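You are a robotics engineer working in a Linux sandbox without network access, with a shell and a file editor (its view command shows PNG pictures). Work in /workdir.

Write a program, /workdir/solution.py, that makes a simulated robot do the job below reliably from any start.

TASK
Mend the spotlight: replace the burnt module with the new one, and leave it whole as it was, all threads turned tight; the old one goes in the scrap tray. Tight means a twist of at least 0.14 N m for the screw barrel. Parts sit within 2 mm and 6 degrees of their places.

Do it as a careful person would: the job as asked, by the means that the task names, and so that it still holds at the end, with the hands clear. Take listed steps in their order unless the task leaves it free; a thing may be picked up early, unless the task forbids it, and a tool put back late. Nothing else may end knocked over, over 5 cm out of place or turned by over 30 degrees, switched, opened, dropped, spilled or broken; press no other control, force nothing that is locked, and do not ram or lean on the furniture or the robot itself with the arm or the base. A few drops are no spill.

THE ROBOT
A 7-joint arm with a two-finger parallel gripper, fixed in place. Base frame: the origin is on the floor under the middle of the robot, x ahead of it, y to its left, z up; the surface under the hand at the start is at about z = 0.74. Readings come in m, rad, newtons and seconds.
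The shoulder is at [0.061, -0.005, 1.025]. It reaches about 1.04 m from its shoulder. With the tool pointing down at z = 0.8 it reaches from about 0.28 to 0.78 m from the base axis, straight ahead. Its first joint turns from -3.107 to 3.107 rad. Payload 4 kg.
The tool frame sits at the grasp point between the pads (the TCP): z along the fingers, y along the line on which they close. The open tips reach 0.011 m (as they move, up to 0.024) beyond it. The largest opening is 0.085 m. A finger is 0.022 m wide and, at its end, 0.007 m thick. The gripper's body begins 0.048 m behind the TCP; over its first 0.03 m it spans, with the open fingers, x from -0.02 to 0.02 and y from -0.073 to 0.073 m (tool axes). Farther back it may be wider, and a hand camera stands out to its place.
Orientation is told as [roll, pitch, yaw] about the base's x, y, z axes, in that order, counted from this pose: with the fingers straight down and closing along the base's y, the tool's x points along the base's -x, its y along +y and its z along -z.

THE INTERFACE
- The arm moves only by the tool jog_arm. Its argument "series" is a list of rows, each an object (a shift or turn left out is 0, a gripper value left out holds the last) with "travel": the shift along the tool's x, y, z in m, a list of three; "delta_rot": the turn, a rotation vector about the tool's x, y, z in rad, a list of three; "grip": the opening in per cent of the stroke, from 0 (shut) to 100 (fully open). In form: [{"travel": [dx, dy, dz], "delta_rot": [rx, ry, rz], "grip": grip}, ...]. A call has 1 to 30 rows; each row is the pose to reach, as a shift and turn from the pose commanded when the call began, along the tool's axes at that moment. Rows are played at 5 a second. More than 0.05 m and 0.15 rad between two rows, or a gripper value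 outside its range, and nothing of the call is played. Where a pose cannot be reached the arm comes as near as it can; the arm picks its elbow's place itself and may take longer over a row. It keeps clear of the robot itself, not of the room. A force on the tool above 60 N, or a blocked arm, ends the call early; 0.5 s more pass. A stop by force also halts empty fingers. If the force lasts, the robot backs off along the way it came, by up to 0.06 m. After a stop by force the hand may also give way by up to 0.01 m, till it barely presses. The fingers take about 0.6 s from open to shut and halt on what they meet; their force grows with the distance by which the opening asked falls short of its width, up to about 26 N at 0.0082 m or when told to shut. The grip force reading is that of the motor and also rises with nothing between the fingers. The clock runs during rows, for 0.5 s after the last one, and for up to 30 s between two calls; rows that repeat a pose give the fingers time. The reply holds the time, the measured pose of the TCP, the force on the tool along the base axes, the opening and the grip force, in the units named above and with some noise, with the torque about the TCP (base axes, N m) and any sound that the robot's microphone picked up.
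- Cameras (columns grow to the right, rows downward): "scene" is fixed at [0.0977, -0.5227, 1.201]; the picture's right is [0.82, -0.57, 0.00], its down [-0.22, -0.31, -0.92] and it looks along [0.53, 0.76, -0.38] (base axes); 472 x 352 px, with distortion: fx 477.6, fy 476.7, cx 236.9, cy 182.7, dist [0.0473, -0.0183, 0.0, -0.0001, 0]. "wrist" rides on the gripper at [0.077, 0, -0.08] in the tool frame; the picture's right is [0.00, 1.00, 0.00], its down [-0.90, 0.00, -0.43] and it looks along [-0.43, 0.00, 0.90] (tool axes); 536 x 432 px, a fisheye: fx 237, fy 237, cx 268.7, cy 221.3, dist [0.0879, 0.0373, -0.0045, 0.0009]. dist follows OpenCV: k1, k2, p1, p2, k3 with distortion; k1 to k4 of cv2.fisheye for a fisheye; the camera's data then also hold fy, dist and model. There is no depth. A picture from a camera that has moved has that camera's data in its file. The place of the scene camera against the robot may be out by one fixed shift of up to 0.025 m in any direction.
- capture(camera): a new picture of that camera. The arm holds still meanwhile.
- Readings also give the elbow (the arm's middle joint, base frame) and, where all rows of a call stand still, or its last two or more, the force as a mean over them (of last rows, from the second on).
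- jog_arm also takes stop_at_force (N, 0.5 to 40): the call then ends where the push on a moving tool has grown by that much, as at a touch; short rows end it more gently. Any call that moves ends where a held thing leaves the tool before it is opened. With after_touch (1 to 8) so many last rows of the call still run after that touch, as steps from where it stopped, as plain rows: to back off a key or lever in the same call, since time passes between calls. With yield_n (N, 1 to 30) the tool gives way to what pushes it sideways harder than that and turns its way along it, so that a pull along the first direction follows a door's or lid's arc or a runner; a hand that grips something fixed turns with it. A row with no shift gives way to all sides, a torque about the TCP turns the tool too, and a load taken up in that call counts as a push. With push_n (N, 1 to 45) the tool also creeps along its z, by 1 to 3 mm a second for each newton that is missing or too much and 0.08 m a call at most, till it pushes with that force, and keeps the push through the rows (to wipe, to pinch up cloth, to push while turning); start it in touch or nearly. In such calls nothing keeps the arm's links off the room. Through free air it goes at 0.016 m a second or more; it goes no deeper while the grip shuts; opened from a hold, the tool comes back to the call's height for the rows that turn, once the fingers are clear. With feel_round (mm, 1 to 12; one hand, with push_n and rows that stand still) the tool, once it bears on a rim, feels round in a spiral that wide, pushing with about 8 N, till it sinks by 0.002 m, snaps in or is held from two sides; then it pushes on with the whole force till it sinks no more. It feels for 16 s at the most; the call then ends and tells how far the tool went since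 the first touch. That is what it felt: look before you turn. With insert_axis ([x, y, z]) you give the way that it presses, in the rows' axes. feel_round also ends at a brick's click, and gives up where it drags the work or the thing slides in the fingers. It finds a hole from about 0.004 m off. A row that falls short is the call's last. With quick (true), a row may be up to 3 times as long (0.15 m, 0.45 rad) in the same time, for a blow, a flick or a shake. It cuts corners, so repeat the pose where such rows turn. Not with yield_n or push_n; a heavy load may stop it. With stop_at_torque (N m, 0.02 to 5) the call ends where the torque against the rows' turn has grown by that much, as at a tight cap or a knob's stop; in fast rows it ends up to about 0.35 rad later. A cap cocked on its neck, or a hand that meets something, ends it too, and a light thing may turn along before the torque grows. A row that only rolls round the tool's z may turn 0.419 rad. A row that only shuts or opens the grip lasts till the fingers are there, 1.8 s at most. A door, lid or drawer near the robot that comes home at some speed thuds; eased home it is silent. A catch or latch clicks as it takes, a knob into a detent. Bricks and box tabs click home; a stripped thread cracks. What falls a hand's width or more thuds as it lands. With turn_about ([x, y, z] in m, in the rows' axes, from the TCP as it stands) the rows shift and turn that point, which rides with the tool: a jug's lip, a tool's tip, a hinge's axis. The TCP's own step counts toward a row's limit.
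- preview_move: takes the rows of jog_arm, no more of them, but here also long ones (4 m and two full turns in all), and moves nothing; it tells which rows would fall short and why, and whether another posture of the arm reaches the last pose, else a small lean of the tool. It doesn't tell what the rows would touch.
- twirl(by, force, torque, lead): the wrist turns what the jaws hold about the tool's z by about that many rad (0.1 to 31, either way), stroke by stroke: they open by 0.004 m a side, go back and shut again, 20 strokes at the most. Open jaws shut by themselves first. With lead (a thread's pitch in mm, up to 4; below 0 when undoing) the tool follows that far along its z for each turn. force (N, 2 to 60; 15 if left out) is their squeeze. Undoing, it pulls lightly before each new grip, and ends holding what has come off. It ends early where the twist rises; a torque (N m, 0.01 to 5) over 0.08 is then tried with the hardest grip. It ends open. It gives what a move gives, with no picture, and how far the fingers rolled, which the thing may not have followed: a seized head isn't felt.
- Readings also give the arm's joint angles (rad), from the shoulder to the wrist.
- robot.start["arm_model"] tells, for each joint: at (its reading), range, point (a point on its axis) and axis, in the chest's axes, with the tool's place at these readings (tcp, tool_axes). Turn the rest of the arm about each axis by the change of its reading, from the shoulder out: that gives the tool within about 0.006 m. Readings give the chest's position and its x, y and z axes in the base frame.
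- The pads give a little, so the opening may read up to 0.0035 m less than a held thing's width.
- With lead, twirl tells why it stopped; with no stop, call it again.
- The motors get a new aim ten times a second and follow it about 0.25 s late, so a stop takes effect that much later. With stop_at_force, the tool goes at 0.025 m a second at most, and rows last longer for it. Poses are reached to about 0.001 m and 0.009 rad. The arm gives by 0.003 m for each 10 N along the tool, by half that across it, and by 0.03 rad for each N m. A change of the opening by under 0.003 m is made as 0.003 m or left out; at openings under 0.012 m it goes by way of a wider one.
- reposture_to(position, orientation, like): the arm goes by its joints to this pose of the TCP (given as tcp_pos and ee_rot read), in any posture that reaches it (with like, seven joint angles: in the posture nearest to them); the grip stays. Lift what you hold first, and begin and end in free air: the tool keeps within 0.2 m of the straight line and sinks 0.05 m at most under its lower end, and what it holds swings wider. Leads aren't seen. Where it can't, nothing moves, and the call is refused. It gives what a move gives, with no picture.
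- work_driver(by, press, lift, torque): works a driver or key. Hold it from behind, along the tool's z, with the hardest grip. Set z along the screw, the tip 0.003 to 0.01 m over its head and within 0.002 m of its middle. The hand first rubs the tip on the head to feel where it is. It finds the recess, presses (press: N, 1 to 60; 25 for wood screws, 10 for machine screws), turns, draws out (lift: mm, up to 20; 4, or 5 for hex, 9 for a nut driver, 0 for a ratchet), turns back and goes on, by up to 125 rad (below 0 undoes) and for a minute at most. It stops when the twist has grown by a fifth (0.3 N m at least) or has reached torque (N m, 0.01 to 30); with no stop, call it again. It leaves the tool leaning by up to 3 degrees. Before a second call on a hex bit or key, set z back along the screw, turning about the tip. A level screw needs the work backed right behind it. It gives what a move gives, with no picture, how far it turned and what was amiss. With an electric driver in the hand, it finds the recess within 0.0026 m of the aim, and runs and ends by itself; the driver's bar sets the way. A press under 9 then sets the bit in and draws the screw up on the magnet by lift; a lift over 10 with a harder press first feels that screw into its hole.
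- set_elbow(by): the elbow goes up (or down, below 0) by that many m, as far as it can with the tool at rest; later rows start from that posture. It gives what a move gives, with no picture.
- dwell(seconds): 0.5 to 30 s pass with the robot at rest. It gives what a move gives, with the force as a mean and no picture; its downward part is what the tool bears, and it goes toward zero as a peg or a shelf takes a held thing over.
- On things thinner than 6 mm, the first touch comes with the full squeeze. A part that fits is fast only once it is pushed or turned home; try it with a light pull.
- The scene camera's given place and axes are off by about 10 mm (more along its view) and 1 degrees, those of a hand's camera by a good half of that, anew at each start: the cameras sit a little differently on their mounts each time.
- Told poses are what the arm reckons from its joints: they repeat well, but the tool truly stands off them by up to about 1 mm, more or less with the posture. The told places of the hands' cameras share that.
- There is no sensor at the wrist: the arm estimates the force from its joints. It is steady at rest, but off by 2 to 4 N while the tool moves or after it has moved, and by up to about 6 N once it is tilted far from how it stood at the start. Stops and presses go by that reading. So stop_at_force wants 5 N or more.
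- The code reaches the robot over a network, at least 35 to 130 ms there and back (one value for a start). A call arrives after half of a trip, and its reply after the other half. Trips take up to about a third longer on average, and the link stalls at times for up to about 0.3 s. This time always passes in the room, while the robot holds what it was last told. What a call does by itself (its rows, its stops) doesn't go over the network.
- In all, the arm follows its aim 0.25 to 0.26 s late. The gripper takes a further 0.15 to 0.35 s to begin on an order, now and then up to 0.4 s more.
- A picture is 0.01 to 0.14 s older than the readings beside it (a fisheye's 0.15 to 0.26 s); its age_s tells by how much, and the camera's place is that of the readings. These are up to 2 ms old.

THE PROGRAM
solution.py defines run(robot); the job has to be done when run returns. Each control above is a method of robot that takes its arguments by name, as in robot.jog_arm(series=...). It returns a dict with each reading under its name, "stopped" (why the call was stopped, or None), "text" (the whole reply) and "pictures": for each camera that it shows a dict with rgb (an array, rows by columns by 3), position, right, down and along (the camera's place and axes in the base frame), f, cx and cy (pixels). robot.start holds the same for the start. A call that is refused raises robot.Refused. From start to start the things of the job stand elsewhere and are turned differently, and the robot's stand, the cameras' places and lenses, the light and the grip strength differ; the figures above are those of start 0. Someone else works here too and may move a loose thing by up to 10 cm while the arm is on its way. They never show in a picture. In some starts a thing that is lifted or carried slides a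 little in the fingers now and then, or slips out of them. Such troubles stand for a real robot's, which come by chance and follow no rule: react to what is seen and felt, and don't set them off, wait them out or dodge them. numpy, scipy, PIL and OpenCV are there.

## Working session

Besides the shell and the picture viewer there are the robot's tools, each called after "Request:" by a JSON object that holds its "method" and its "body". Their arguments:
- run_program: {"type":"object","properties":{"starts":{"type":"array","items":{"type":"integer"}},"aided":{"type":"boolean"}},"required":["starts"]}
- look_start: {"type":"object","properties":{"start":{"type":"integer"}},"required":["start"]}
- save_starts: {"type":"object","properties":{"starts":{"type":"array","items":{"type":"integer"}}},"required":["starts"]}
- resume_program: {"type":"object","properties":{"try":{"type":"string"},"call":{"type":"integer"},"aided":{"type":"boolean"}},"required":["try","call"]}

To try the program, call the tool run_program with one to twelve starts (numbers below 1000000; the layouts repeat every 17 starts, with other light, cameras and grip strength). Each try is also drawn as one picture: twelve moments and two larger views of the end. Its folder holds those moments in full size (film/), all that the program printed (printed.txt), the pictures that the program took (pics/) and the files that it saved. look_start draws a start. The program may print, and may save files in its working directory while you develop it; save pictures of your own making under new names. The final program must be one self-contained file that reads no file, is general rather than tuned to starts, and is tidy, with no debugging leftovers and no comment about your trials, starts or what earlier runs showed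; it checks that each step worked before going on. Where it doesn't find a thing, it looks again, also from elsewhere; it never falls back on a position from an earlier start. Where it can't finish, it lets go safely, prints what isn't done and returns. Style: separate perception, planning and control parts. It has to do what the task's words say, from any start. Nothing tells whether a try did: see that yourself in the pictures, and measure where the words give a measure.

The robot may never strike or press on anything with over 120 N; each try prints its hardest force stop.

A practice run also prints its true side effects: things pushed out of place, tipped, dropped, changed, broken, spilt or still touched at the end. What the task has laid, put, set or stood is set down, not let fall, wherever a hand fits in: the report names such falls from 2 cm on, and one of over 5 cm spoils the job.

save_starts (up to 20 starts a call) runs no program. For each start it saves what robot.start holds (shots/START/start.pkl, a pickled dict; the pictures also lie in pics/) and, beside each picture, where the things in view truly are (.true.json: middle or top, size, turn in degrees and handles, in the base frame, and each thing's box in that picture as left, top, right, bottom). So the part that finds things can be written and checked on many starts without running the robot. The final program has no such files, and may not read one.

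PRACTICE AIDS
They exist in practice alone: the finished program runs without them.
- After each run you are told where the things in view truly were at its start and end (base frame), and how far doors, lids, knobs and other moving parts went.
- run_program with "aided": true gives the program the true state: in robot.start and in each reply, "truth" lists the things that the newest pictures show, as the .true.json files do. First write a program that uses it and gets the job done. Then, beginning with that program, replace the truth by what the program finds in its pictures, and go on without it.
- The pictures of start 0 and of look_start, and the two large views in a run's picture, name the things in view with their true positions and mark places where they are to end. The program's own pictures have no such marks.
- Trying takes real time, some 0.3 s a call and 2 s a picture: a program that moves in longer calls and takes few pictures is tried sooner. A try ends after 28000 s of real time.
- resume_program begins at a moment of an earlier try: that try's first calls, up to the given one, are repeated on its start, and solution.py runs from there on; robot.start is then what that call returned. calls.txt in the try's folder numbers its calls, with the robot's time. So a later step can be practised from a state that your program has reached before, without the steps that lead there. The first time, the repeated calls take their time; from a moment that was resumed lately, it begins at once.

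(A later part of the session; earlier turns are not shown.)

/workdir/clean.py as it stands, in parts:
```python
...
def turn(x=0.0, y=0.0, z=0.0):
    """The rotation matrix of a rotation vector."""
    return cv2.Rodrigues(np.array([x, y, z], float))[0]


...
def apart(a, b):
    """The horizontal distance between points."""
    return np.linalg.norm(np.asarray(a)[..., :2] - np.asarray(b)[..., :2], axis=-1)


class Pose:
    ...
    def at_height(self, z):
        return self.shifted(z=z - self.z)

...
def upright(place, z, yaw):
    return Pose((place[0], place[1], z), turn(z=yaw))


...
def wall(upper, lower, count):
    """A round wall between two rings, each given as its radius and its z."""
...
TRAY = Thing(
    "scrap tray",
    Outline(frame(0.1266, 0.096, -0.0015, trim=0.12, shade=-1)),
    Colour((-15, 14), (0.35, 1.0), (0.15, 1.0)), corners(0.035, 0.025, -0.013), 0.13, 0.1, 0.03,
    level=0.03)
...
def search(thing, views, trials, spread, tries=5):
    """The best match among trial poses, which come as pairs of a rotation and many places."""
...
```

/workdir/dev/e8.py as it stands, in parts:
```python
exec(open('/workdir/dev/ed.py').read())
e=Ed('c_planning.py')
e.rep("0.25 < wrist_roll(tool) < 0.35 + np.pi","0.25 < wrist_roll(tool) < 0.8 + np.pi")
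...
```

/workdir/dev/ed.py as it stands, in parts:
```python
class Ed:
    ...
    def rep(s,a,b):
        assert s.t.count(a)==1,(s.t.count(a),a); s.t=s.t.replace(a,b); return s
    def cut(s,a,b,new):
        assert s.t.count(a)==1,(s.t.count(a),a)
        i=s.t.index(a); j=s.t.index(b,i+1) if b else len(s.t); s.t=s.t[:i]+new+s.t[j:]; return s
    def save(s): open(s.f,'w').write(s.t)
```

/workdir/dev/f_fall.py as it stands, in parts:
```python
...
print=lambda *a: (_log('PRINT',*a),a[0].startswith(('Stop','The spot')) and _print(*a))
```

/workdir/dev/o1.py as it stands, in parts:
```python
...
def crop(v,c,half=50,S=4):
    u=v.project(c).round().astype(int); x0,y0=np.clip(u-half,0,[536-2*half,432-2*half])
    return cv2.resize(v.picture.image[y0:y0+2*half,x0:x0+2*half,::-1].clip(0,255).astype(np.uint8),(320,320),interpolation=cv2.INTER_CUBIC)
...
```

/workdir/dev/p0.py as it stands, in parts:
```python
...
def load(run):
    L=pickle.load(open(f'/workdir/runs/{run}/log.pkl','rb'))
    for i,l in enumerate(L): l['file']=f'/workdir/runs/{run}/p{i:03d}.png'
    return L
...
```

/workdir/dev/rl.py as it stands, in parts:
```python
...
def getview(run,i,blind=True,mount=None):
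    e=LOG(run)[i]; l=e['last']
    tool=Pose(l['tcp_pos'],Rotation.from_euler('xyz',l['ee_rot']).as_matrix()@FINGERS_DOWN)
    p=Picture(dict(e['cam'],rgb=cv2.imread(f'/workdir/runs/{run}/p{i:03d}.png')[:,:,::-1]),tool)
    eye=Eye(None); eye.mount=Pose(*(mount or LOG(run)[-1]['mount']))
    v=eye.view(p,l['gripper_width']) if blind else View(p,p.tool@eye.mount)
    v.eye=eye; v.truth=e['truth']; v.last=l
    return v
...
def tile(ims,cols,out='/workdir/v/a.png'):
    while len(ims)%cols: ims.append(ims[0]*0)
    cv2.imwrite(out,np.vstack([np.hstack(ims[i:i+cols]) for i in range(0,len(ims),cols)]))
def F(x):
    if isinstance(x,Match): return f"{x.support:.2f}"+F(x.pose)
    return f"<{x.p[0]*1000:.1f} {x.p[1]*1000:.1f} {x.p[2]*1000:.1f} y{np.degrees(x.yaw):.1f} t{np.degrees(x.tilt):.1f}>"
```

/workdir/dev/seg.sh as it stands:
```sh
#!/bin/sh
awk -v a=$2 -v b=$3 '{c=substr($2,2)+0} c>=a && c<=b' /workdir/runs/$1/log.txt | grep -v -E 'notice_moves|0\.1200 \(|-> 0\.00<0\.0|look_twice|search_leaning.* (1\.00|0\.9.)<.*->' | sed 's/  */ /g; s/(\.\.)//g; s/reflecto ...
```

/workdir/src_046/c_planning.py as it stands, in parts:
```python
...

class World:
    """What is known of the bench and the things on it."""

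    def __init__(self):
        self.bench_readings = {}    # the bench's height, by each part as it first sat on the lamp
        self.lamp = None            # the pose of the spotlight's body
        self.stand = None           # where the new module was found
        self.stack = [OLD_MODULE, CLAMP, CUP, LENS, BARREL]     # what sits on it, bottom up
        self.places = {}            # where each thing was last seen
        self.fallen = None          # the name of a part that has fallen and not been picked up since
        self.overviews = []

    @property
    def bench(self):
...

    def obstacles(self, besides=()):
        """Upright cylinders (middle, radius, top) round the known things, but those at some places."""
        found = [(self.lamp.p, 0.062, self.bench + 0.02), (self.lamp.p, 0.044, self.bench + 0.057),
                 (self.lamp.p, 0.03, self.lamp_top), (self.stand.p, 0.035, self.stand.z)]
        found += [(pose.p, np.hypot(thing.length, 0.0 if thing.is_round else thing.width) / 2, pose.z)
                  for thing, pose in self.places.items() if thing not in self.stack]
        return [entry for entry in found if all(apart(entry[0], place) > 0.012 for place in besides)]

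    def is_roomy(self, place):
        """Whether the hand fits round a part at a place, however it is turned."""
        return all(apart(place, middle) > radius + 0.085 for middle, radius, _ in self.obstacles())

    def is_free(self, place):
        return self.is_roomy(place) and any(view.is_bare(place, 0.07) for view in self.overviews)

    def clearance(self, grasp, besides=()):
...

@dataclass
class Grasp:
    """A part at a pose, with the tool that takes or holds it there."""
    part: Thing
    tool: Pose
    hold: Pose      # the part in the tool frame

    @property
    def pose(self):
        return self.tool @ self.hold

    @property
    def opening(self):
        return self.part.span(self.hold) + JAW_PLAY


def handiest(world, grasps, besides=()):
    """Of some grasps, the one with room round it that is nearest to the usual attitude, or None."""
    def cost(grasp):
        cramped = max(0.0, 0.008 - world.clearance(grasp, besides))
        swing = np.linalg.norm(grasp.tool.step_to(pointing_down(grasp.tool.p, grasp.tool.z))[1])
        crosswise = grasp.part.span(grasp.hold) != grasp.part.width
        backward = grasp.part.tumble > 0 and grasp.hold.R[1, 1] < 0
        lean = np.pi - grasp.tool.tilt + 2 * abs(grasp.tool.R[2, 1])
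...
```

Request:
{"method": "run_program", "body": {"starts": [112,113,114,115,116,117,118,119,120,121,122,123], "aided": true}}

```text
start 112: the program ran to its end; ended at 1151 s after 696 calls; force stops 0; side effects: none; picture: runs/046_start112/film.png
truly, at the start (base frame, m): module middle [0.552, 0.38, 0.759], turned -90.0 degrees; frosted lens middle [0.592, 0.18, 0.852], turned -90.0 degrees; screw barrel middle [0.592, 0.18, 0.829], turned -90.0 degrees; scrap tray top [0.552, -0.05, 0.744], turned -63.0 degrees
truly, at the end (base frame, m): frosted lens middle [0.592, 0.18, 0.852], turned -97.0 degrees; screw barrel middle [0.592, 0.18, 0.829], turned 20.0 degrees; burnt module middle [0.549, -0.053, 0.745], turned -88.0 degrees; scrap tray top [0.548, -0.055, 0.744], turned -60.0 degrees; spotlight body middle [0.592, 0.18, 0.784], turned -91.0 degrees; leaflet middle [0.805, 0.17, 0.873], turned -87.0 degrees; scrap tray middle [0.548, -0.055, 0.755], turned -60.0 degrees
The spotlight is mended and tight, and the burnt module is in the scrap tray.

start 113: the program ran to its end; ended at 835 s after 524 calls; force stops 0; side effects: none; picture: runs/046_start113/film.png
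truly, at the start (base frame, m): module middle [0.602, 0.38, 0.759], turned -90.0 degrees; frosted lens middle [0.642, 0.18, 0.852], turned -90.0 degrees; screw barrel middle [0.642, 0.18, 0.829], turned -90.0 degrees; scrap tray top [0.654, -0.078, 0.744], turned -98.0 degrees; spotlight body middle [0.642, 0.18, 0.784], turned -90.0 degrees; scrap tray middle [0.654, -0.078, 0.755], turned -98.0 degrees
truly, at the end (base frame, m): frosted lens middle [0.642, 0.179, 0.851], turned -89.0 degrees; screw barrel middle [0.642, 0.18, 0.829], turned -90.0 degrees; burnt module middle [0.654, -0.079, 0.745], turned -90.0 degrees; scrap tray top [0.654, -0.078, 0.744], turned -98.0 degrees; spotlight body middle [0.642, 0.18, 0.784], turned -91.0 degrees; scrap tray middle [0.654, -0.078, 0.755], turned -98.0 degrees; leaflet middle [0.898, 0.06, 0.873], turned -94.0 degrees
The spotlight is mended and tight, and the burnt module is in the scrap tray.

start 114: the program ran to its end; ended at 483 s after 288 calls; force stops 0; side effects: none; picture: runs/046_start114/film.png
truly, at the start (base frame, m): module middle [0.602, 0.33, 0.759], turned -90.0 degrees; frosted lens middle [0.642, 0.13, 0.852], turned -90.0 degrees; screw barrel middle [0.642, 0.13, 0.829], turned -90.0 degrees; scrap tray top [0.665, -0.04, 0.744], turned -100.0 degrees; scrap tray middle [0.665, -0.04, 0.755], turned -100.0 degrees; spotlight body middle [0.642, 0.13, 0.784], turned -90.0 degrees; bulb body middle [0.602, -0.362, 0.78], turned 0.0 degrees
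truly, at the end (base frame, m): module middle [0.7, 0.041, 0.741], turned 167.0 degrees; reflector cup middle [0.498, -0.015, 0.756], turned -90.0 degrees; frosted lens middle [0.528, 0.225, 0.746], turned -89.0 degrees; module clamp middle [0.423, 0.195, 0.744], turned -90.0 degrees; screw barrel middle [0.426, 0.086, 0.773], turned -84.0 degrees; burnt module middle [0.668, -0.04, 0.745], turned -90.0 degrees; scrap tray top [0.668, -0.041, 0.744], turned -101.0 degrees; spotlight body middle [0.642, 0.13, 0.784], turned -90.0 degrees; scrap tray middle [0.668, -0.041, 0.755], turned -101.0 degrees; leaflet middle [0.918, 0.134, 0.873], turned -73.0 degrees
Stopping: the new module couldn't be moved in 5 attempts.

start 115: the program ran to its end; ended at 1030 s after 671 calls; force stops 0; side effects: none; picture: runs/046_start115/film.png
truly, at the start (base frame, m): module middle [0.652, 0.38, 0.759], turned -90.0 degrees; frosted lens middle [0.692, 0.18, 0.852], turned -90.0 degrees; screw barrel middle [0.692, 0.18, 0.829], turned -90.0 degrees; scrap tray top [0.749, -0.014, 0.744], turned -85.0 degrees
truly, at the end (base frame, m): frosted lens middle [0.693, 0.181, 0.852], turned -80.0 degrees; screw barrel middle [0.692, 0.18, 0.829], turned -82.0 degrees; burnt module middle [0.75, -0.014, 0.745], turned -90.0 degrees; scrap tray top [0.75, -0.014, 0.744], turned -85.0 degrees; spotlight body middle [0.692, 0.18, 0.784], turned -91.0 degrees; scrap tray middle [0.75, -0.014, 0.755], turned -85.0 degrees
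The spotlight is mended and tight, and the burnt module is in the scrap tray.

start 116: the program ran to its end; ended at 915 s after 557 calls; force stops 0; side effects: none; picture: runs/046_start116/film.png
truly, at the start (base frame, m): module middle [0.702, 0.28, 0.759], turned -90.0 degrees; frosted lens middle [0.742, 0.08, 0.852], turned -90.0 degrees; screw barrel middle [0.742, 0.08, 0.829], turned -90.0 degrees; scrap tray top [0.734, -0.188, 0.744], turned -82.0 degrees; bulb body middle [0.702, -0.412, 0.78], turned 0.0 degrees; scrap tray middle [0.734, -0.188, 0.755], turned -82.0 degrees; bulb body middle [0.702, -0.49, 0.78], turned 0.0 degrees; bulb driver middle [0.787, -0.412, 0.761], turned -90.0 degrees
truly, at the end (base frame, m): frosted lens middle [0.741, 0.08, 0.852], turned -111.0 degrees; screw barrel middle [0.742, 0.08, 0.829], turned -89.0 degrees; burnt module middle [0.734, -0.188, 0.745], turned -91.0 degrees; scrap tray top [0.734, -0.188, 0.744], turned -82.0 degrees; spotlight body middle [0.742, 0.08, 0.784], turned -91.0 degrees
The spotlight is mended and tight, and the burnt module is in the scrap tray.

start 117: the program ran to its end; ended at 688 s after 483 calls; force stops 0; side effects: none; picture: runs/046_start117/film.png
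truly, at the start (base frame, m): module middle [0.652, 0.43, 0.759], turned -90.0 degrees; frosted lens middle [0.692, 0.23, 0.852], turned -90.0 degrees; screw barrel middle [0.692, 0.23, 0.829], turned -90.0 degrees; scrap tray top [0.603, 0.049, 0.744], turned -111.0 degrees; bulb body middle [0.652, -0.262, 0.78], turned 0.0 degrees; scrap tray middle [0.603, 0.049, 0.755], turned -111.0 degrees; bulb body middle [0.652, -0.34, 0.78], turned 0.0 degrees; bulb driver middle [0.737, -0.262, 0.761], turned -90.0 degrees; bulb body middle [0.652, -0.418, 0.78], turned 0.0 degrees
truly, at the end (base frame, m): frosted lens middle [0.692, 0.23, 0.852], turned -83.0 degrees; screw barrel middle [0.692, 0.23, 0.829], turned -89.0 degrees; burnt module middle [0.604, 0.05, 0.745], turned -90.0 degrees; scrap tray top [0.603, 0.049, 0.744], turned -111.0 degrees; spotlight body middle [0.692, 0.23, 0.784], turned -91.0 degrees; scrap tray middle [0.603, 0.049, 0.755], turned -111.0 degrees
The spotlight is mended and tight, and the burnt module is in the scrap tray.

start 118: the program ran to its end; ended at 399 s after 258 calls; force stops 0; side effects: spot burnt was dropped, not set down; picture: runs/046_start118/film.png
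truly, at the start (base frame, m): module middle [0.652, 0.38, 0.759], turned -90.0 degrees; frosted lens middle [0.692, 0.18, 0.852], turned -90.0 degrees; screw barrel middle [0.692, 0.18, 0.829], turned -90.0 degrees; scrap tray top [0.585, -0.062, 0.744], turned -123.0 degrees; scrap tray middle [0.585, -0.062, 0.755], turned -123.0 degrees; spotlight body middle [0.692, 0.18, 0.784], turned -90.0 degrees
truly, at the end (base frame, m): module middle [0.652, 0.38, 0.759], turned -90.0 degrees; reflector cup middle [0.472, 0.245, 0.756], turned -89.0 degrees; frosted lens middle [0.577, 0.274, 0.746], turned -24.0 degrees; module clamp middle [0.457, 0.08, 0.744], turned -90.0 degrees; screw barrel middle [0.548, 0.155, 0.773], turned -89.0 degrees; burnt module middle [0.59, -0.082, 0.745], turned -92.0 degrees; scrap tray top [0.578, -0.063, 0.744], turned -122.0 degrees; spotlight body middle [0.691, 0.18, 0.784], turned -90.0 degrees; scrap tray middle [0.578, -0.063, 0.755], turned -122.0 degrees
Stopping: the burnt module couldn't be moved in 5 attempts.

start 119: the program ran to its end; ended at 677 s after 387 calls; force stops 0; side effects: none; picture: runs/046_start119/film.png
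truly, at the start (base frame, m): module middle [0.602, 0.33, 0.759], turned -90.0 degrees; frosted lens middle [0.642, 0.13, 0.852], turned -90.0 degrees; screw barrel middle [0.642, 0.13, 0.829], turned -90.0 degrees; scrap tray top [0.549, -0.117, 0.744], turned -114.0 degrees; spotlight body middle [0.642, 0.13, 0.784], turned -90.0 degrees; scrap tray middle [0.549, -0.117, 0.755], turned -114.0 degrees
truly, at the end (base frame, m): module middle [0.602, 0.305, 0.754], turned -90.0 degrees; reflector cup middle [0.422, 0.194, 0.756], turned -6.0 degrees; frosted lens middle [0.527, 0.225, 0.746], turned -89.0 degrees; module clamp middle [0.424, 0.014, 0.744], turned -90.0 degrees; screw barrel middle [0.497, 0.105, 0.773], turned -91.0 degrees; burnt module middle [0.549, -0.117, 0.745], turned -90.0 degrees; scrap tray top [0.549, -0.117, 0.744], turned -114.0 degrees; spotlight body middle [0.642, 0.131, 0.784], turned -90.0 degrees; leaflet middle [0.851, 0.18, 0.873], turned -94.0 degrees; scrap tray middle [0.549, -0.117, 0.755], turned -114.0 degrees
Stopping: the new module couldn't be moved in 5 attempts.

start 120: the program ran to its end; ended at 610 s after 356 calls; force stops 0; side effects: none; picture: runs/046_start120/film.png
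truly, at the start (base frame, m): module middle [0.702, 0.23, 0.759], turned -90.0 degrees; frosted lens middle [0.742, 0.03, 0.852], turned -90.0 degrees; screw barrel middle [0.742, 0.03, 0.829], turned -90.0 degrees; scrap tray top [0.642, -0.238, 0.744], turned -128.0 degrees
truly, at the end (base frame, m): module middle [0.702, 0.23, 0.759], turned -90.0 degrees; reflector cup middle [0.522, 0.095, 0.756], turned 168.0 degrees; frosted lens middle [0.628, 0.124, 0.746], turned -89.0 degrees; module clamp middle [0.538, -0.099, 0.744], turned -90.0 degrees; screw barrel middle [0.597, 0.006, 0.773], turned -87.0 degrees; burnt module middle [0.661, -0.335, 0.741], turned 77.0 degrees; scrap tray top [0.642, -0.24, 0.744], turned -127.0 degrees; spotlight body middle [0.742, 0.03, 0.784], turned -90.0 degrees
Stopping: the burnt module couldn't be moved in 5 attempts.

start 121: the program ran to its end; ended at 1135 s after 670 calls; force stops 0; side effects: none; picture: runs/046_start121/film.png
truly, at the start (base frame, m): module middle [0.552, 0.28, 0.759], turned -90.0 degrees; frosted lens middle [0.592, 0.08, 0.852], turned -90.0 degrees; screw barrel middle [0.592, 0.08, 0.829], turned -90.0 degrees; scrap tray top [0.573, -0.159, 0.744], turned -129.0 degrees; spotlight body middle [0.592, 0.08, 0.784], turned -90.0 degrees; leaflet middle [0.785, 0.174, 0.873], turned -77.0 degrees
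truly, at the end (base frame, m): frosted lens middle [0.592, 0.08, 0.852], turned -88.0 degrees; screw barrel middle [0.592, 0.08, 0.829], turned -33.0 degrees; burnt module middle [0.574, -0.159, 0.745], turned -89.0 degrees; scrap tray top [0.574, -0.159, 0.744], turned -129.0 degrees; spotlight body middle [0.592, 0.08, 0.784], turned -91.0 degrees; leaflet middle [0.785, 0.174, 0.873], turned -77.0 degrees; scrap tray middle [0.574, -0.159, 0.755], turned -129.0 degrees
The spotlight is mended and tight, and the burnt module is in the scrap tray.

start 122: the program ran to its end; ended at 1874 s after 942 calls; force stops 0; side effects: none; picture: runs/046_start122/film.png
truly, at the start (base frame, m): module middle [0.652, 0.28, 0.759], turned -90.0 degrees; frosted lens middle [0.692, 0.08, 0.852], turned -90.0 degrees; screw barrel middle [0.692, 0.08, 0.829], turned -90.0 degrees; scrap tray top [0.63, -0.174, 0.744], turned -61.0 degrees; spotlight body middle [0.692, 0.08, 0.784], turned -90.0 degrees
truly, at the end (base frame, m): module middle [0.692, 0.08, 0.814], turned -91.0 degrees; reflector cup middle [0.554, 0.125, 0.756], turned -78.0 degrees; frosted lens middle [0.461, -0.165, 0.746], turned 103.0 degrees; module clamp middle [0.692, 0.08, 0.82], turned 89.0 degrees; screw barrel middle [0.547, 0.056, 0.773], turned -47.0 degrees; burnt module middle [0.63, -0.174, 0.745], turned -90.0 degrees; scrap tray top [0.63, -0.174, 0.744], turned -61.0 degrees; spotlight body middle [0.692, 0.08, 0.784], turned -91.0 degrees; leaflet middle [0.917, 0.137, 0.873], turned -81.0 degrees
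Stopping: the reflector cup doesn't come upright.

start 123: the program ran to its end; ended at 636 s after 455 calls; force stops 0; side effects: none; picture: runs/046_start123/film.png
truly, at the start (base frame, m): module middle [0.602, 0.33, 0.759], turned -90.0 degrees; frosted lens middle [0.642, 0.13, 0.852], turned -90.0 degrees; screw barrel middle [0.642, 0.13, 0.829], turned -90.0 degrees; scrap tray top [0.612, -0.052, 0.744], turned -99.0 degrees; spotlight body middle [0.642, 0.13, 0.784], turned -90.0 degrees
truly, at the end (base frame, m): frosted lens middle [0.642, 0.131, 0.852], turned -89.0 degrees; screw barrel middle [0.642, 0.13, 0.829], turned -83.0 degrees; burnt module middle [0.613, -0.051, 0.745], turned -90.0 degrees; scrap tray top [0.612, -0.052, 0.744], turned -99.0 degrees; spotlight body middle [0.642, 0.13, 0.784], turned -91.0 degrees; scrap tray middle [0.612, -0.052, 0.755], turned -99.0 degrees; leaflet middle [0.875, 0.213, 0.873], turned -75.0 degrees
The spotlight is mended and tight, and the burnt module is in the scrap tray.
```

```bash
cd /workdir && cat > dev/sum.sh <<'EOF'
#!/bin/sh
for d in /workdir/runs/$1_*; do echo "== ${d##*start}"; grep -E '!! (DROP|TUMBLED|RAISE|CRASH)' $d/log.txt | grep -v 'forced drop' | sed 's/  */ /g; s/reflector //; s/frosted //; s/screw //; s/!! //; s/ lamp \[.*//; s/^ *[0-9.]* //; s/from \[[^]]* \([0-9.]*\) *\]/z\1/' | cut -c1-150; done
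EOF
chmod +x dev/sum.sh; dev/sum.sh 046
```

```text
== 112
c67 DROP barrel step 0 z0.9281 ([0.436, 0.123, 0.773], 180)
c115 TUMBLED barrel ([0.445, 0.063, 0.769], 90)
c159 TUMBLED barrel ([0.447, 0.068, 0.773], 0)
c278 DROP burnt module step 4 z0.8606 ([0.568, 0.067, 0.741], 180)
c423 DROP barrel step 9 z0.9315 ([0.558, -0.234, 0.769], 90)
c502 TUMBLED barrel ([0.448, 0.068, 0.773], 180)
c544 TUMBLED barrel ([0.448, 0.064, 0.769], 90)
c588 TUMBLED barrel ([0.448, 0.067, 0.773], 0)
== 113
c116 DROP cup step 2 z0.8834 ([0.466, -0.105, 0.756], 180)
c167 TUMBLED cup ([0.488, -0.114, 0.755], 58)
c208 TUMBLED cup ([0.482, -0.109, 0.756], 0)
c257 DROP module clamp step 3 z0.8617 ([0.42, 0.182, 0.744], 180)
c330 DROP new module step 5 z0.8496 ([0.603, 0.38, 0.759], 0)
== 114
c164 DROP burnt module step 4 z0.8608 ([0.657, -0.076, 0.745], 180)
c214 RAISE line_up a move ended early (stopped in row 5: the held thing left the tool)
c239 RAISE locate the way down ended early (stopped in row 17: the force on the tool changed by as much as was asked)
c253 RAISE locate the way down ended early (stopped in row 16: the force on the tool changed by as much as was asked)
c267 RAISE locate the way down ended early (stopped in row 16: the force on the tool changed by as much as was asked)
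c281 RAISE locate the way down ended early (stopped in row 16: the force on the tool changed by as much as was asked)
c281 RAISE move the new module couldn't be moved in 5 attempts
== 115
c145 DROP module clamp step 3 z0.8649 ([0.61, 0.229, 0.744], 0)
c157 RAISE locate the barrel is in the way
c225 DROP burnt module step 4 z0.8616 ([0.748, 0.118, 0.745], 14)
c339 DROP cup step 7 z0.8876 ([0.672, 0.036, 0.756], 180)
c392 TUMBLED cup ([0.576, -0.127, 0.756], 58)
c433 TUMBLED cup ([0.575, -0.123, 0.756], 0)
c494 RAISE pick a move ended early (stopped in row 5: the held thing left the tool)
== 116
c65 DROP barrel step 0 z0.8934 ([0.742, 0.08, 0.834], 0)
c153 DROP lens step 1 z ([0.743, 0.081, 0.852], 0)
c202 DROP cup step 2 z0.8876 ([0.572, -0.057, 0.756], 180)
c253 TUMBLED cup ([0.555, -0.202, 0.755], 58)
c294 TUMBLED cup ([0.552, -0.193, 0.756], 0)
== 117
c97 DROP lens step 1 z ([0.692, 0.23, 0.852], 0)
c173 DROP module clamp step 3 z0.8646 ([0.459, 0.253, 0.744], 0)
c185 RAISE locate the cup is in the way
c349 DROP lens step 8 z ([0.536, 0.381, 0.746], 0)
== 118
c93 DROP lens step 1 z0.8935 ([0.578, 0.219, 0.746], 0)
c192 DROP burnt module step 4 z0.8601 ([0.597, -0.081, 0.745], 0)
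c206 RAISE locate the way down ended early (stopped in row 16: the force on the tool changed by as much as was asked)
c220 RAISE locate the way down ended early (stopped in row 16: the force on the tool changed by as much as was asked)
c234 RAISE locate the way down ended early (stopped in row 16: the force on the tool changed by as much as was asked)
c251 RAISE reach_round the fingers met something on their way to the burnt module
c251 RAISE move the burnt module couldn't be moved in 5 attempts
== 119
c114 DROP cup step 2 z0.8838 ([0.54, 0.186, 0.762], 161)
c162 TUMBLED cup ([0.373, -0.014, 0.756], 58)
c203 TUMBLED cup ([0.382, -0.01, 0.756], 0)
c300 DROP new module step 5 z0.8588 ([0.602, 0.305, 0.754], 31)
c320 RAISE reach_round the fingers met something on their way to the new module
c340 RAISE reach_round the fingers met something on their way to the new module
c360 RAISE reach_round the fingers met something on their way to the new module
c380 RAISE reach_round the fingers met something on their way to the new module
c380 RAISE move the new module couldn't be moved in 5 attempts
== 120
c120 DROP cup step 2 z0.8877 ([0.451, 0.146, 0.756], 180)
c171 TUMBLED cup ([0.482, -0.111, 0.756], 58)
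c212 TUMBLED cup ([0.477, -0.109, 0.756], 0)
c284 DROP burnt module step 4 z0.8621 ([0.691, -0.344, 0.741], 180)
c307 RAISE sight a move ended early (stopped in row 26: the held thing left the tool)
c321 RAISE locate the way down ended early (stopped in row 17: the force on the tool changed by as much as was asked)
c335 RAISE locate the way down ended early (stopped in row 17: the force on the tool changed by as much as was asked)
c349 RAISE locate the way down ended early (stopped in row 17: the force on the tool changed by as much as was asked)
c349 RAISE move the burnt module couldn't be moved in 5 attempts
== 121
c237 DROP cup step 7 z0.8863 ([0.414, -0.006, 0.756], 180)
c249 RAISE locate the barrel is in the way
c279 RAISE locate the barrel is in the way
c309 RAISE locate the barrel is in the way
c388 TUMBLED cup ([0.401, -0.155, 0.756], 58)
c433 TUMBLED cup ([0.403, -0.15, 0.756], 0)
c480 DROP lens step 8 z0.8948 ([0.593, 0.078, 0.854], 6)
c528 DROP barrel step 9 z0.9321 ([0.41, 0.057, 0.769], 90)
c576 TUMBLED barrel ([0.443, -0.032, 0.773], 0)
== 122
c73 DROP barrel step 0 z0.9284 ([0.581, 0.117, 0.769], 90)
c122 TUMBLED barrel None
c164 TUMBLED barrel ([0.548, -0.037, 0.769], 90)
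c208 TUMBLED barrel ([0.541, -0.032, 0.773], 0)
c304 DROP module clamp step 3 z0.8644 ([0.597, -0.024, 0.744], 180)
c427 DROP cup step 7 z0.8868 ([0.554, 0.125, 0.756], 180)
c478 TUMBLED cup ([0.554, 0.125, 0.756], 180)
c530 TUMBLED cup ([0.554, 0.125, 0.756], 180)
c588 TUMBLED cup ([0.554, 0.125, 0.756], 180)
c620 RAISE pick a move ended early (stopped in row 4: the held thing left the tool)
c679 TUMBLED cup ([0.554, 0.125, 0.756], 180)
c735 TUMBLED cup ([0.554, 0.125, 0.756], 180)
c787 TUMBLED cup ([0.554, 0.125, 0.756], 180)
c843 TUMBLED cup ([0.554, 0.125, 0.756], 180)
c895 TUMBLED cup ([0.554, 0.125, 0.756], 180)
c935 TUMBLED cup ([0.554, 0.125, 0.756], 180)
c935 RAISE fetch the cup doesn't come upright
== 123
c67 DROP barrel step 0 z0.9292 ([0.493, 0.039, 0.773], 0)
c190 DROP burnt module step 4 z0.8618 ([0.642, 0.129, 0.814], 0)
c242 DROP new module step 5 z0.8621 ([0.603, 0.332, 0.759], 0)
```

```bash
cd /workdir && dev/seg.sh 046_start122 430 452 150 | grep -v -E 'search_leaning.*> 0\.[0-5]|search_level.*-> 0\.[0-5]| \. '; grep -E 'search_level +frosted lens' runs/046_start122/log.txt | awk '{c=substr($2,2)+0} c>380 && c<450' | sed 's/  */ /g; s/(\[.*\])//' | cut -c1-150; echo; dev/seg.sh 046_start121 244 330 150 | grep -E 'plan_grip|let_go ->|RAISE|= sight'
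```

```text
 699.0 c432 > fetch cup
 699.0 c432 > pick cup
 699.0 c432 > locate cup
 704.1 c437 = search_level cup (v129 v130) <472.4 144.9 783.6 y-90.0 t0.0> 0.3500 -> 0.71<579.4 178.9 776.4 y156.9 t0.0>
 704.1 c437 = search_leaning cup (v129 v130) 0.71<579.4 178.9 776.4 y156.9 t0.0> -> 0.88<584.9 184.3 772.6 y161.6 t20.3>
 704.1 c437 > sight cup <584.9 184.3 772.6 y161.6 t20.3>
 719.8 c439 = search_level cup (v131) <584.9 184.3 772.6 y161.6 t20.3> 0.0200  -> 0.75<581.6 176.1 772.9 y113.1 t0.0>
 719.8 c439 = search_leaning cup (v131) 0.75<581.6 176.1 772.9 y113.1 t0.0> -> 0.75<581.6 176.1 772.9 y113.1 t0.0>
 719.8 c439 = sight -> (<581.6 176.1 772.9 y113.1 t0.0> v131)
 719.8 c439 = plan_grip cup <581.6 176.1 772.9 y113.1 t0.0> -> <581.6 176.1 765.7 y-66.9 t180.0> o60
 719.8 c439 = plan_grip cup <581.6 176.1 772.9 y113.1 t0.0> ([0.5463 0.0558 0.8065]) -> <581.6 176.1 765.7 y-66.9 t180.0> o60
 725.6 c442 fit cup (v131 v132) <581.6 176.1 772.9 y113.1 t0.0> -> 0.72<581.4 175.7 770.1 y109.4 t0.0>
 725.6 c442 = search_leaning cup (v131 v132) 0.72<581.4 175.7 770.1 y109.4 t0.0> -> 0.72<581.4 175.7 770.1 y109.4 t0.0>
 725.6 c442 = search_level cup (v129 v130) <472.4 144.9 771.6 y-90.0 t0.0> 0.3500 -> 0.69<579.8 178.7 778.2 y-90.0 t0.0>
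 725.6 c442 = search_leaning cup (v129 v130) 0.69<579.8 178.7 778.2 y-90.0 t0.0> -> 0.69<579.8 178.7 778.2 y-90.0 t0.0>
 725.6 c442 = search_level cup (v129 v130) <472.4 144.9 789.0 y-90.0 t0.0> 0.3500 -> 0.69<579.0 179.3 780.3 y-90.0 t0.0>
 725.6 c442 = search_leaning cup (v129 v130) 0.69<579.0 179.3 780.3 y-90.0 t0.0> -> 0.69<579.0 179.3 780.3 y-90.0 t0.0>
 725.6 c442 > sight cup <579.8 178.7 778.2 y-90.0 t0.0>
 744.4 c445 = search_level cup (v133) <579.8 178.7 778.2 y-90.0 t0.0> 0.0200  -> 0.85<580.7 178.2 778.2 y-90.0 t0.0>
 744.4 c445 = search_leaning cup (v133) 0.85<580.7 178.2 778.2 y-90.0 t0.0> -> 0.85<580.7 178.2 778.2 y-90.0 t0.0>
 744.4 c445 = sight -> (<580.7 178.2 778.2 y-90.0 t0.0> v133)
 744.4 c445 = plan_grip cup <580.7 178.2 778.2 y-90.0 t0.0> -> <580.7 178.2 770.5 y-90.0 t180.0> o60
 749.4 c448 fit cup (v133 v134) <580.7 178.2 778.2 y-90.0 t0.0> -> 0.71<580.7 178.0 777.0 y-90.0 t0.0>
 749.4 c448 = search_leaning cup (v133 v134) 0.71<580.7 178.0 777.0 y-90.0 t0.0> -> 0.71<580.7 178.0 777.0 y-90.0 t0.0>
 749.4 c448 = locate -> (cup <580.7 178.0 777.0 y-90.0 t0.0>)
 749.4 c448 > reach_round cup <580.7 178.0 777.0 y-90.0 t0.0>
 749.4 c448 = plan_grip cup <580.7 178.0 777.0 y-90.0 t0.0> -> <580.7 178.0 769.3 y-90.0 t180.0> o60
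 753.4 c450 > shut_on cup <580.7 178.0 777.0 y-90.0 t0.0>
 755.4 c452 = find_in_hand p135 cup <-0.0 -0.0 -8.0 y-0.0 t179.9> -> (0.00<-0.0 -0.0 -8.0 y-0.0 t179.9> False)
 633.9 c387 = search_level frosted lens (v115) <577.7 175.9 753.5 y-90.2 t0.0> 0.1200 (..)  -> 0.00<0.0 0.0 0.0 y-0.0 t0.0>
 674.1 c414 = search_level frosted lens (v124) <577.7 175.9 753.5 y-90.2 t0.0> 0.1200 (..)  -> 1.00<577.1 174.9 753.5 y-90.3 t0.0>
 699.0 c432 = search_level frosted lens (v128) <577.7 175.9 753.5 y-90.2 t0.0> 0.1200 (..)  -> 1.00<552.5 126.2 753.1 y-90.2 t0.0>
 719.8 c439 = search_level frosted lens (v131) <552.5 126.2 753.1 y-90.2 t0.0> 0.1200 (..)  -> 0.91<555.0 127.1 752.6 y-90.2 t0.0>
 744.4 c445 = search_level frosted lens (v133) <552.5 126.2 753.1 y-90.2 t0.0> 0.1200 (..)  -> 0.97<554.8 127.0 752.1 y-90.2 t0.0>

 387.1 c249 = sight -> (<414.5 -5.9 770.9 y-90.0 t0.0> v76)
 387.1 c249 = plan_grip cup <414.5 -5.9 770.9 y-90.0 t0.0> -> <414.5 -5.9 763.2 y-80.0 t180.0> o60
 387.1 c249 = plan_grip cup <414.5 -5.9 770.9 y-90.0 t0.0> ([0.447 0.0554 0.8066]) -> <414.5 -5.9 763.2 y-90.0 t180.0> o60
 387.1 c249 !! RAISE locate the barrel is in the way
 389.3 c251 = sight -> (<446.9 54.9 806.5 y-89.8 t0.0> v77)
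 389.3 c251 = plan_grip barrel <446.9 54.9 806.5 y-89.8 t0.0> -> <446.9 54.9 786.0 y-90.0 t180.0> o72
 393.1 c254 = plan_grip barrel <446.9 54.8 806.3 y-89.8 t0.0> -> <446.9 54.8 785.7 y-90.0 t180.0> o72
 416.3 c270 = let_go -> <387.5 99.9 806.3 y-90.1 t0.1>
 451.8 c279 = sight -> (<417.6 -12.7 766.9 y129.0 t0.0> v87)
 451.8 c279 = plan_grip cup <417.6 -12.7 766.9 y129.0 t0.0> -> <417.6 -12.7 759.7 y-51.0 t180.0> o60
 451.8 c279 = plan_grip cup <417.6 -12.7 766.9 y129.0 t0.0> ([0.3871 0.1006 0.8065]) -> <417.6 -12.7 759.7 y-51.0 t180.0> o60
 451.8 c279 !! RAISE locate the barrel is in the way
 454.6 c281 = sight -> (<387.6 100.4 806.4 y-90.2 t0.0> v88)
 454.6 c281 = plan_grip barrel <387.6 100.4 806.4 y-90.2 t0.0> -> <387.6 100.4 785.8 y-90.0 t180.0> o72
 458.6 c284 = plan_grip barrel <387.6 100.4 806.1 y-90.2 t0.0> -> <387.6 100.4 785.6 y-90.0 t180.0> o72
 481.2 c300 = let_go -> <387.3 115.1 806.2 y-89.6 t0.1>
 503.2 c309 = sight -> (<423.4 -10.8 766.7 y112.3 t0.0> v98)
 503.2 c309 = plan_grip cup <423.4 -10.8 766.7 y112.3 t0.0> -> <423.4 -10.8 759.4 y-67.7 t180.0> o60
 503.2 c309 = plan_grip cup <423.4 -10.8 766.7 y112.3 t0.0> ([0.3871 0.1158 0.8065]) -> <423.4 -10.8 759.4 y-67.7 t180.0> o60
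 503.2 c309 !! RAISE locate the barrel is in the way
 506.0 c311 = sight -> (<387.2 115.3 806.4 y-89.7 t0.0> v99)
 506.0 c311 = plan_grip barrel <387.2 115.3 806.4 y-89.7 t0.0> -> <387.2 115.3 785.8 y-90.0 t180.0> o72
 509.8 c314 = plan_grip barrel <387.2 115.3 806.4 y-89.8 t0.0> -> <387.2 115.3 785.9 y-90.0 t180.0> o72
 532.8 c330 = let_go -> <387.6 114.8 806.3 y-90.2 t0.0>
```

```bash
cd /workdir && cat > dev/q1.py <<'EOF'
exec(open('/workdir/dev/o1.py').read())
def lastsight(run,c):
    r=None
    for l in open(f'/workdir/runs/{run}/log.txt'):
        m=re.search(r' c(\d+) .*= sight -> \(<(\S+) (\S+) (\S+) y(\S+) .* v(\d+)',l)
        if m and int(m.group(1))<=c: r=m
    return upright(np.array([float(r.group(k)) for k in (2,3)])/1000,float(r.group(4))/1000,np.radians(float(r.group(5)))),int(r.group(6))
if sys.argv[0].endswith('q1.py'):
  ims=[]
  for a in sys.argv[1:]:
    run,c=a.split(':'); p,i=lastsight(run,int(c)); print(run,F(p),i); ims.append(crop(getview(run,i),p.p,90))
  tile(ims,3)
EOF
python3 dev/q1.py 046_start114:239 046_start118:206 046_start119:320 046_start120:321 046_start121:249 046_start122:445
```

```text
046_start114 <699.3 41.5 744.4 y-12.7 t0.0> 72
046_start118 <596.3 -80.5 744.9 y-92.0 t0.0> 59
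046_start119 <603.1 303.2 754.6 y-89.9 t0.0> 91
046_start120 <660.8 -335.0 740.9 y-103.5 t0.0> 94
046_start121 <414.5 -5.9 770.9 y-90.0 t0.0> 76
046_start122 <580.7 178.2 778.2 y-90.0 t0.0> 133
```

View /workdir/v/a.png

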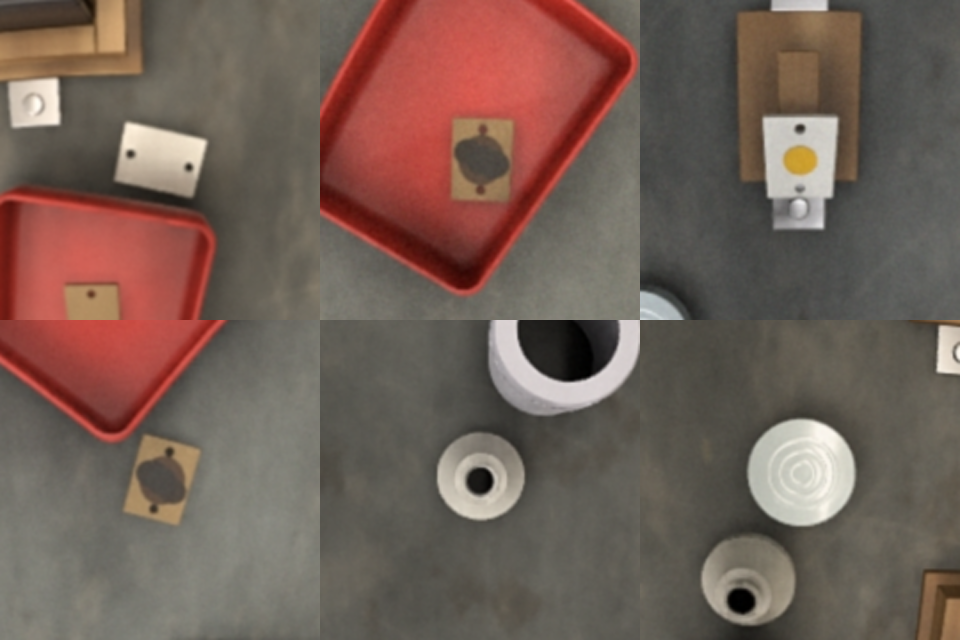

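```bash
cd /workdir && dev/seg.sh 046_start119 312 321 190 | grep -v -E 'search_leaning'; dev/seg.sh 046_start114 237 239 190| grep -v -E 'search_leaning'; dev/seg.sh 046_start118 246 251 190| grep -v -E 'search_leaning'; python3 - <<'EOF'
import pickle
L=pickle.load(open('/workdir/runs/046_start118/log.pkl','rb')); T={}
for e in L:
    if e['truth']: T.update(e['truth'])
for k,v in T.items():
    if 'tray' in k or 'stand' in k: print(v)
EOF
```

```text
 533.3 c312 = search_level new module (v91) <603.4 302.6 754.1 y-89.8 t31.9> 0.0200  -> 0.53<603.1 301.3 754.1 y-89.8 t0.0>
 533.3 c312 = sight -> (<603.1 303.2 754.6 y-89.9 t0.0> v91)
 533.3 c312 = plan_grip new module <603.1 303.2 754.6 y-89.9 t0.0> -> <603.1 303.2 772.5 y-89.9 t180.0> o42
 533.3 c312 = plan_grip new module <603.1 303.2 754.6 y-89.9 t0.0> ([0.4221 0.194 0.7702]) -> <603.1 303.2 772.5 y-89.9 t180.0> o42
 533.3 c312 = plan_grip new module <603.1 303.2 754.6 y-89.9 t0.0> ([0.4975 0.104 0.8052]) -> <603.1 303.2 772.5 y-89.9 t180.0> o42
 538.9 c314 . {'stop_at_force': 10.0} [603.4 302.7 790.3] [0.004, 0.0, -1.573] F [-0.2, 1.3, 1.7] w 0.0428 0.0 
 538.9 c315 fit new module (v91 v92) <603.1 303.2 754.6 y-89.9 t0.0> -> 0.37<603.1 301.4 754.0 y-89.9 t0.0>
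 538.9 c315 = locate -> (new module <603.1 303.2 754.5 y-90.2 t30.7>)
 538.9 c315 > reach_round new module <603.1 303.2 754.5 y-90.2 t30.7>
 538.9 c315 = plan_grip new module <603.1 303.2 754.5 y-90.2 t30.7> -> <603.0 294.6 769.0 y-180.0 t149.3> o52
 550.5 c319 . {'stop_at_force': 10.0} [602.8 294.5 784.3] [-0.536, 0.009, -3.14] F [0.7, 1.7, 1.2] w 0.052 0.0 
 552.1 c320 . {'stop_at_force': 8.0} [603.4 294.3 778.5] [-0.534, 0.009, -3.142] F [-1.7, -0.5, 1.5] w 0.052 0.0 stopped in row 4: the force on the tool changed by as much as was asked; the 
 552.1 c320 !! RAISE reach_round the fingers met something on their way to the new module
 552.1 c320 PRINT Trying again: the fingers met something on their way to the new module.
 552.1 c320 > recover 
 553.7 c321 . dwell [603.4 294.4 778.4] [-0.534, 0.011, -3.142] F [0.1, -1.0, 2.5] w 0.052 0.4 
 355.9 c237 = search_level new module (v72) <700.2 44.2 744.3 y-13.0 t0.0> 0.0200  -> 1.00<699.3 41.5 744.4 y-12.7 t0.0>
 355.9 c237 = sight -> (<699.3 41.5 744.4 y-12.7 t0.0> v72)
 355.9 c237 = plan_grip new module <699.3 41.5 744.4 y-12.7 t0.0> -> <699.3 41.5 762.2 y-12.7 t180.0> o42
 355.9 c237 = plan_grip new module <699.3 41.5 744.4 y-12.7 t0.0> ([ 0.4975 -0.0145 0.7711]) -> <699.3 41.5 762.2 y-12.7 t180.0> o42
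 355.9 c237 = plan_grip new module <699.3 41.5 744.4 y-12.7 t0.0> ([0.5277 0.2257 0.7533]) -> <699.3 41.5 762.2 y-12.7 t180.0> o42
 355.9 c237 = plan_grip new module <699.3 41.5 744.4 y-12.7 t0.0> ([0.4257 0.0848 0.8049]) -> <699.3 41.5 762.2 y-12.7 t180.0> o42
 366.6 c239 . {'stop_at_force': 10.0} [699.6 42.6 791.6] [0.0, 0.002, -0.216] F [0.0, 0.3, 2.3] w 0.0427 0.5 stopped in row 17: the force on the tool changed by as much as was asked; the com
 366.6 c239 !! RAISE locate the way down ended early (stopped in row 17: the force on the tool changed by as much as was asked)
 366.6 c239 PRINT Trying again: the way down ended early (stopped in row 17: the force on the tool changed by as much as was asked).
 366.6 c239 > recover 
 372.2 c246 = search_level burnt module (v71) <602.2 -82.1 744.7 y-91.2 t0.0> 0.0200  -> 0.96<602.1 -82.0 744.9 y-91.4 t0.0>
 372.2 c246 = sight -> (<602.1 -82.0 744.9 y-91.4 t0.0> v71)
 372.2 c246 = plan_grip burnt module <602.1 -82.0 744.9 y-91.4 t0.0> -> <602.1 -82.0 762.8 y-91.4 t180.0> o42
 372.2 c246 = plan_grip burnt module <602.1 -82.0 744.9 y-91.4 t0.0> ([0.5472 0.155 0.8059]) -> <602.1 -82.0 762.8 y-91.4 t180.0> o42
 372.2 c246 = plan_grip burnt module <602.1 -82.0 744.9 y-91.4 t0.0> ([0.4715 0.2459 0.7712]) -> <602.1 -82.0 762.8 y-91.4 t180.0> o42
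 372.2 c246 = plan_grip burnt module <602.1 -82.0 744.9 y-91.4 t0.0> ([0.5763 0.2755 0.7533]) -> <602.1 -82.0 762.8 y-91.4 t180.0> o42
 378.2 c248 . {'stop_at_force': 10.0} [606.6 -82. 788.8] [0.016, -0.003, -1.597] F [0.5, 1.7, 9.7] w 0.0449 2.8 
 378.2 c249 fit burnt module (v71 v72) <602.1 -82.0 744.9 y-91.4 t0.0> -> 0.86<602.1 -81.9 746.5 y-91.3 t0.0>
 378.2 c249 = locate -> (burnt module <602.1 -81.9 746.5 y-91.3 t0.0>)
 378.2 c249 > reach_round burnt module <602.1 -81.9 746.5 y-91.3 t0.0>
 378.2 c249 = plan_grip burnt module <602.1 -81.9 746.5 y-91.3 t0.0> -> <602.1 -81.9 764.3 y-91.3 t180.0> o42
 382.1 c251 . {'stop_at_force': 8.0} [604.9 -81.8 770.7] [0.007, -0.002, -1.597] F [-2.0, -1.1, 2.3] w 0.0467 0.1 stopped in row 3: the force on the tool changed by as much as was asked; the
 382.1 c251 !! RAISE reach_round the fingers met something on their way to the burnt module
 382.1 c251 PRINT Trying again: the fingers met something on their way to the burnt module.
 382.1 c251 !! RAISE move the burnt module couldn't be moved in 5 attempts
 382.1 c251 PRINT Stopping: the burnt module couldn't be moved in 5 attempts.
 382.1 c251 > give_up 
 382.1 c251 > recover 
{'name': 'scrap tray', 'centre': [0.578, -0.063, 0.755], 'size': [0.13, 0.1, 0.03], 'yaw': -122.0, 'tilt': 0, 'foot_top_z': [0.74, 0.77]}
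```

```bash
cd /workdir && cat > /tmp/e.py <<'EOF'
exec(open('/workdir/dev/ed.py').read())
e=Ed('c_planning.py')
e.rep('''class World:
''','''@dataclass
class Obstacle:
    """An upright box with rounded corners, or just its wall. Its frame sits in the middle of its top."""
    pose: Pose
    rounding: float = 0.0
    core: tuple = (0.0, 0.0)        # its half sizes, without the rounding
    wall: float = np.inf

    @classmethod
    def round_thing(cls, thing, pose):
        if thing.is_round:
            return cls(pose, thing.width / 2)
        return cls(pose, 0.0, (thing.length / 2, thing.width / 2), TRAY_WALL if thing is TRAY else np.inf)

    def distance(self, points):
        """How far some points are from it, as seen from above."""
        beyond = np.abs((points - self.pose.p) @ turn(z=self.pose.yaw))[..., :2] - self.core
        outside = np.linalg.norm(np.maximum(beyond, 0), axis=-1) + np.minimum(beyond.max(axis=-1), 0) - self.rounding
        return np.maximum(outside, -outside - self.wall)


class World:
''')
e.rep('''        self.overviews = []

''','''        self.balked = []            # the tool poses at which the hand has met something since its last pick
        self.overviews = []

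''')
e.rep('''            self.fallen = None
        del self.places[part]
''','''            self.fallen = None
        self.balked.clear()
        del self.places[part]
''')
s=e.s if hasattr(e,'s') else None
e.cut('''    def obstacles(self, besides=()):''','''    def is_free(self, place):''','''    def obstacles(self, besides=()):
        """What stands on the bench, but for the things at some places."""
        found = [Obstacle(self.lamp.at_height(self.bench + 0.02), 0.062),
                 Obstacle(self.lamp.at_height(self.bench + 0.057), 0.044),
                 Obstacle(self.lamp.at_height(self.lamp_top), 0.03),
                 Obstacle(self.stand.at_height(self.bench + 0.008), core=(0.036, 0.025)),
                 Obstacle(self.stand, core=(0.019, 0.008))]
        found += [Obstacle.round_thing(thing, pose) for thing, pose in self.places.items() if thing not in self.stack]
        return [entry for entry in found if all(apart(entry.pose.p, place) > 0.012 for place in besides)]

    def is_roomy(self, place):
        """Whether the hand fits round a part at a place, however it is turned."""
        return all(obstacle.distance(place) > 0.085 for obstacle in self.obstacles())

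''')
e.save()
EOF
cat dev/ed.py; python3 /tmp/e.py; sed -n '/def obstacles/,/^def viewpoint/p' src/c_planning.py
```

```text
class Ed:
    def __init__(s,f): s.f='/workdir/src/'+f; s.t=open(s.f).read()
    def rep(s,a,b):
        assert s.t.count(a)==1,(s.t.count(a),a); s.t=s.t.replace(a,b); return s
    def cut(s,a,b,new):
        assert s.t.count(a)==1,(s.t.count(a),a)
        i=s.t.index(a); j=s.t.index(b,i+1) if b else len(s.t); s.t=s.t[:i]+new+s.t[j:]; return s
    def save(s): open(s.f,'w').write(s.t)
    def obstacles(self, besides=()):
        """What stands on the bench, but for the things at some places."""
        found = [Obstacle(self.lamp.at_height(self.bench + 0.02), 0.062),
                 Obstacle(self.lamp.at_height(self.bench + 0.057), 0.044),
                 Obstacle(self.lamp.at_height(self.lamp_top), 0.03),
                 Obstacle(self.stand.at_height(self.bench + 0.008), core=(0.036, 0.025)),
                 Obstacle(self.stand, core=(0.019, 0.008))]
        found += [Obstacle.round_thing(thing, pose) for thing, pose in self.places.items() if thing not in self.stack]
        return [entry for entry in found if all(apart(entry.pose.p, place) > 0.012 for place in besides)]

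    def is_roomy(self, place):
        """Whether the hand fits round a part at a place, however it is turned."""
        return all(obstacle.distance(place) > 0.085 for obstacle in self.obstacles())

    def is_free(self, place):
        return self.is_roomy(place) and any(view.is_bare(place, 0.07) for view in self.overviews)

    def clearance(self, grasp, besides=()):
        """The least gap from the things round a grasped part to the hand or its line of sight."""
        finger = (0.0, grasp.opening / 2 + 0.008, tip_reach(grasp.opening) - 0.01)
        balls = [(finger, 0.012), ((0.0, grasp.opening / 2 + 0.02, -0.03), 0.02), ((0.0, 0.055, -0.06), 0.025)]
        balls += [(np.multiply(centre, (1, -1, 1)), size) for centre, size in balls]
        balls += [(GIVEN_CAMERA.p, 0.03), ((0.0, 0.0, -0.095), 0.045)]
        balls += [(GIVEN_CAMERA.p + (grasp.hold.p - GIVEN_CAMERA.p) * share, grasp.part.width / 2 * share)
                  for share in (0.3, 0.45, 0.6, 0.75)]
        return min(max(apart(point, middle) - radius, point[2] - top) - size
                   for centre, size in balls for point in [grasp.tool.apply(np.array(centre))]
                   for middle, radius, top in self.obstacles([grasp.pose.p, *besides]))


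@dataclass
class Grasp:
    """A part at a pose, with the tool that takes or holds it there."""
    part: Thing
    tool: Pose
    hold: Pose      # the part in the tool frame

    @property
    def pose(self):
        return self.tool @ self.hold

    @property
    def opening(self):
        return self.part.span(self.hold) + JAW_PLAY


def handiest(world, grasps, besides=()):
    """Of some grasps, the one with room round it that is nearest to the usual attitude, or None."""
    def cost(grasp):
        cramped = max(0.0, 0.008 - world.clearance(grasp, besides))
        swing = np.linalg.norm(grasp.tool.step_to(pointing_down(grasp.tool.p, grasp.tool.z))[1])
        crosswise = grasp.part.span(grasp.hold) != grasp.part.width
        backward = grasp.part.tumble > 0 and grasp.hold.R[1, 1] < 0
        lean = np.pi - grasp.tool.tilt + 2 * abs(grasp.tool.R[2, 1])
        return 600 * cramped + swing + 2 * (crosswise or backward) + 3 * lean + 4 * off_lane(grasp.part, grasp.pose)
    return min((grasp for grasp in grasps if wrist_allows(grasp.tool)), key=cost, default=None)


def viewpoint(place, z):
```

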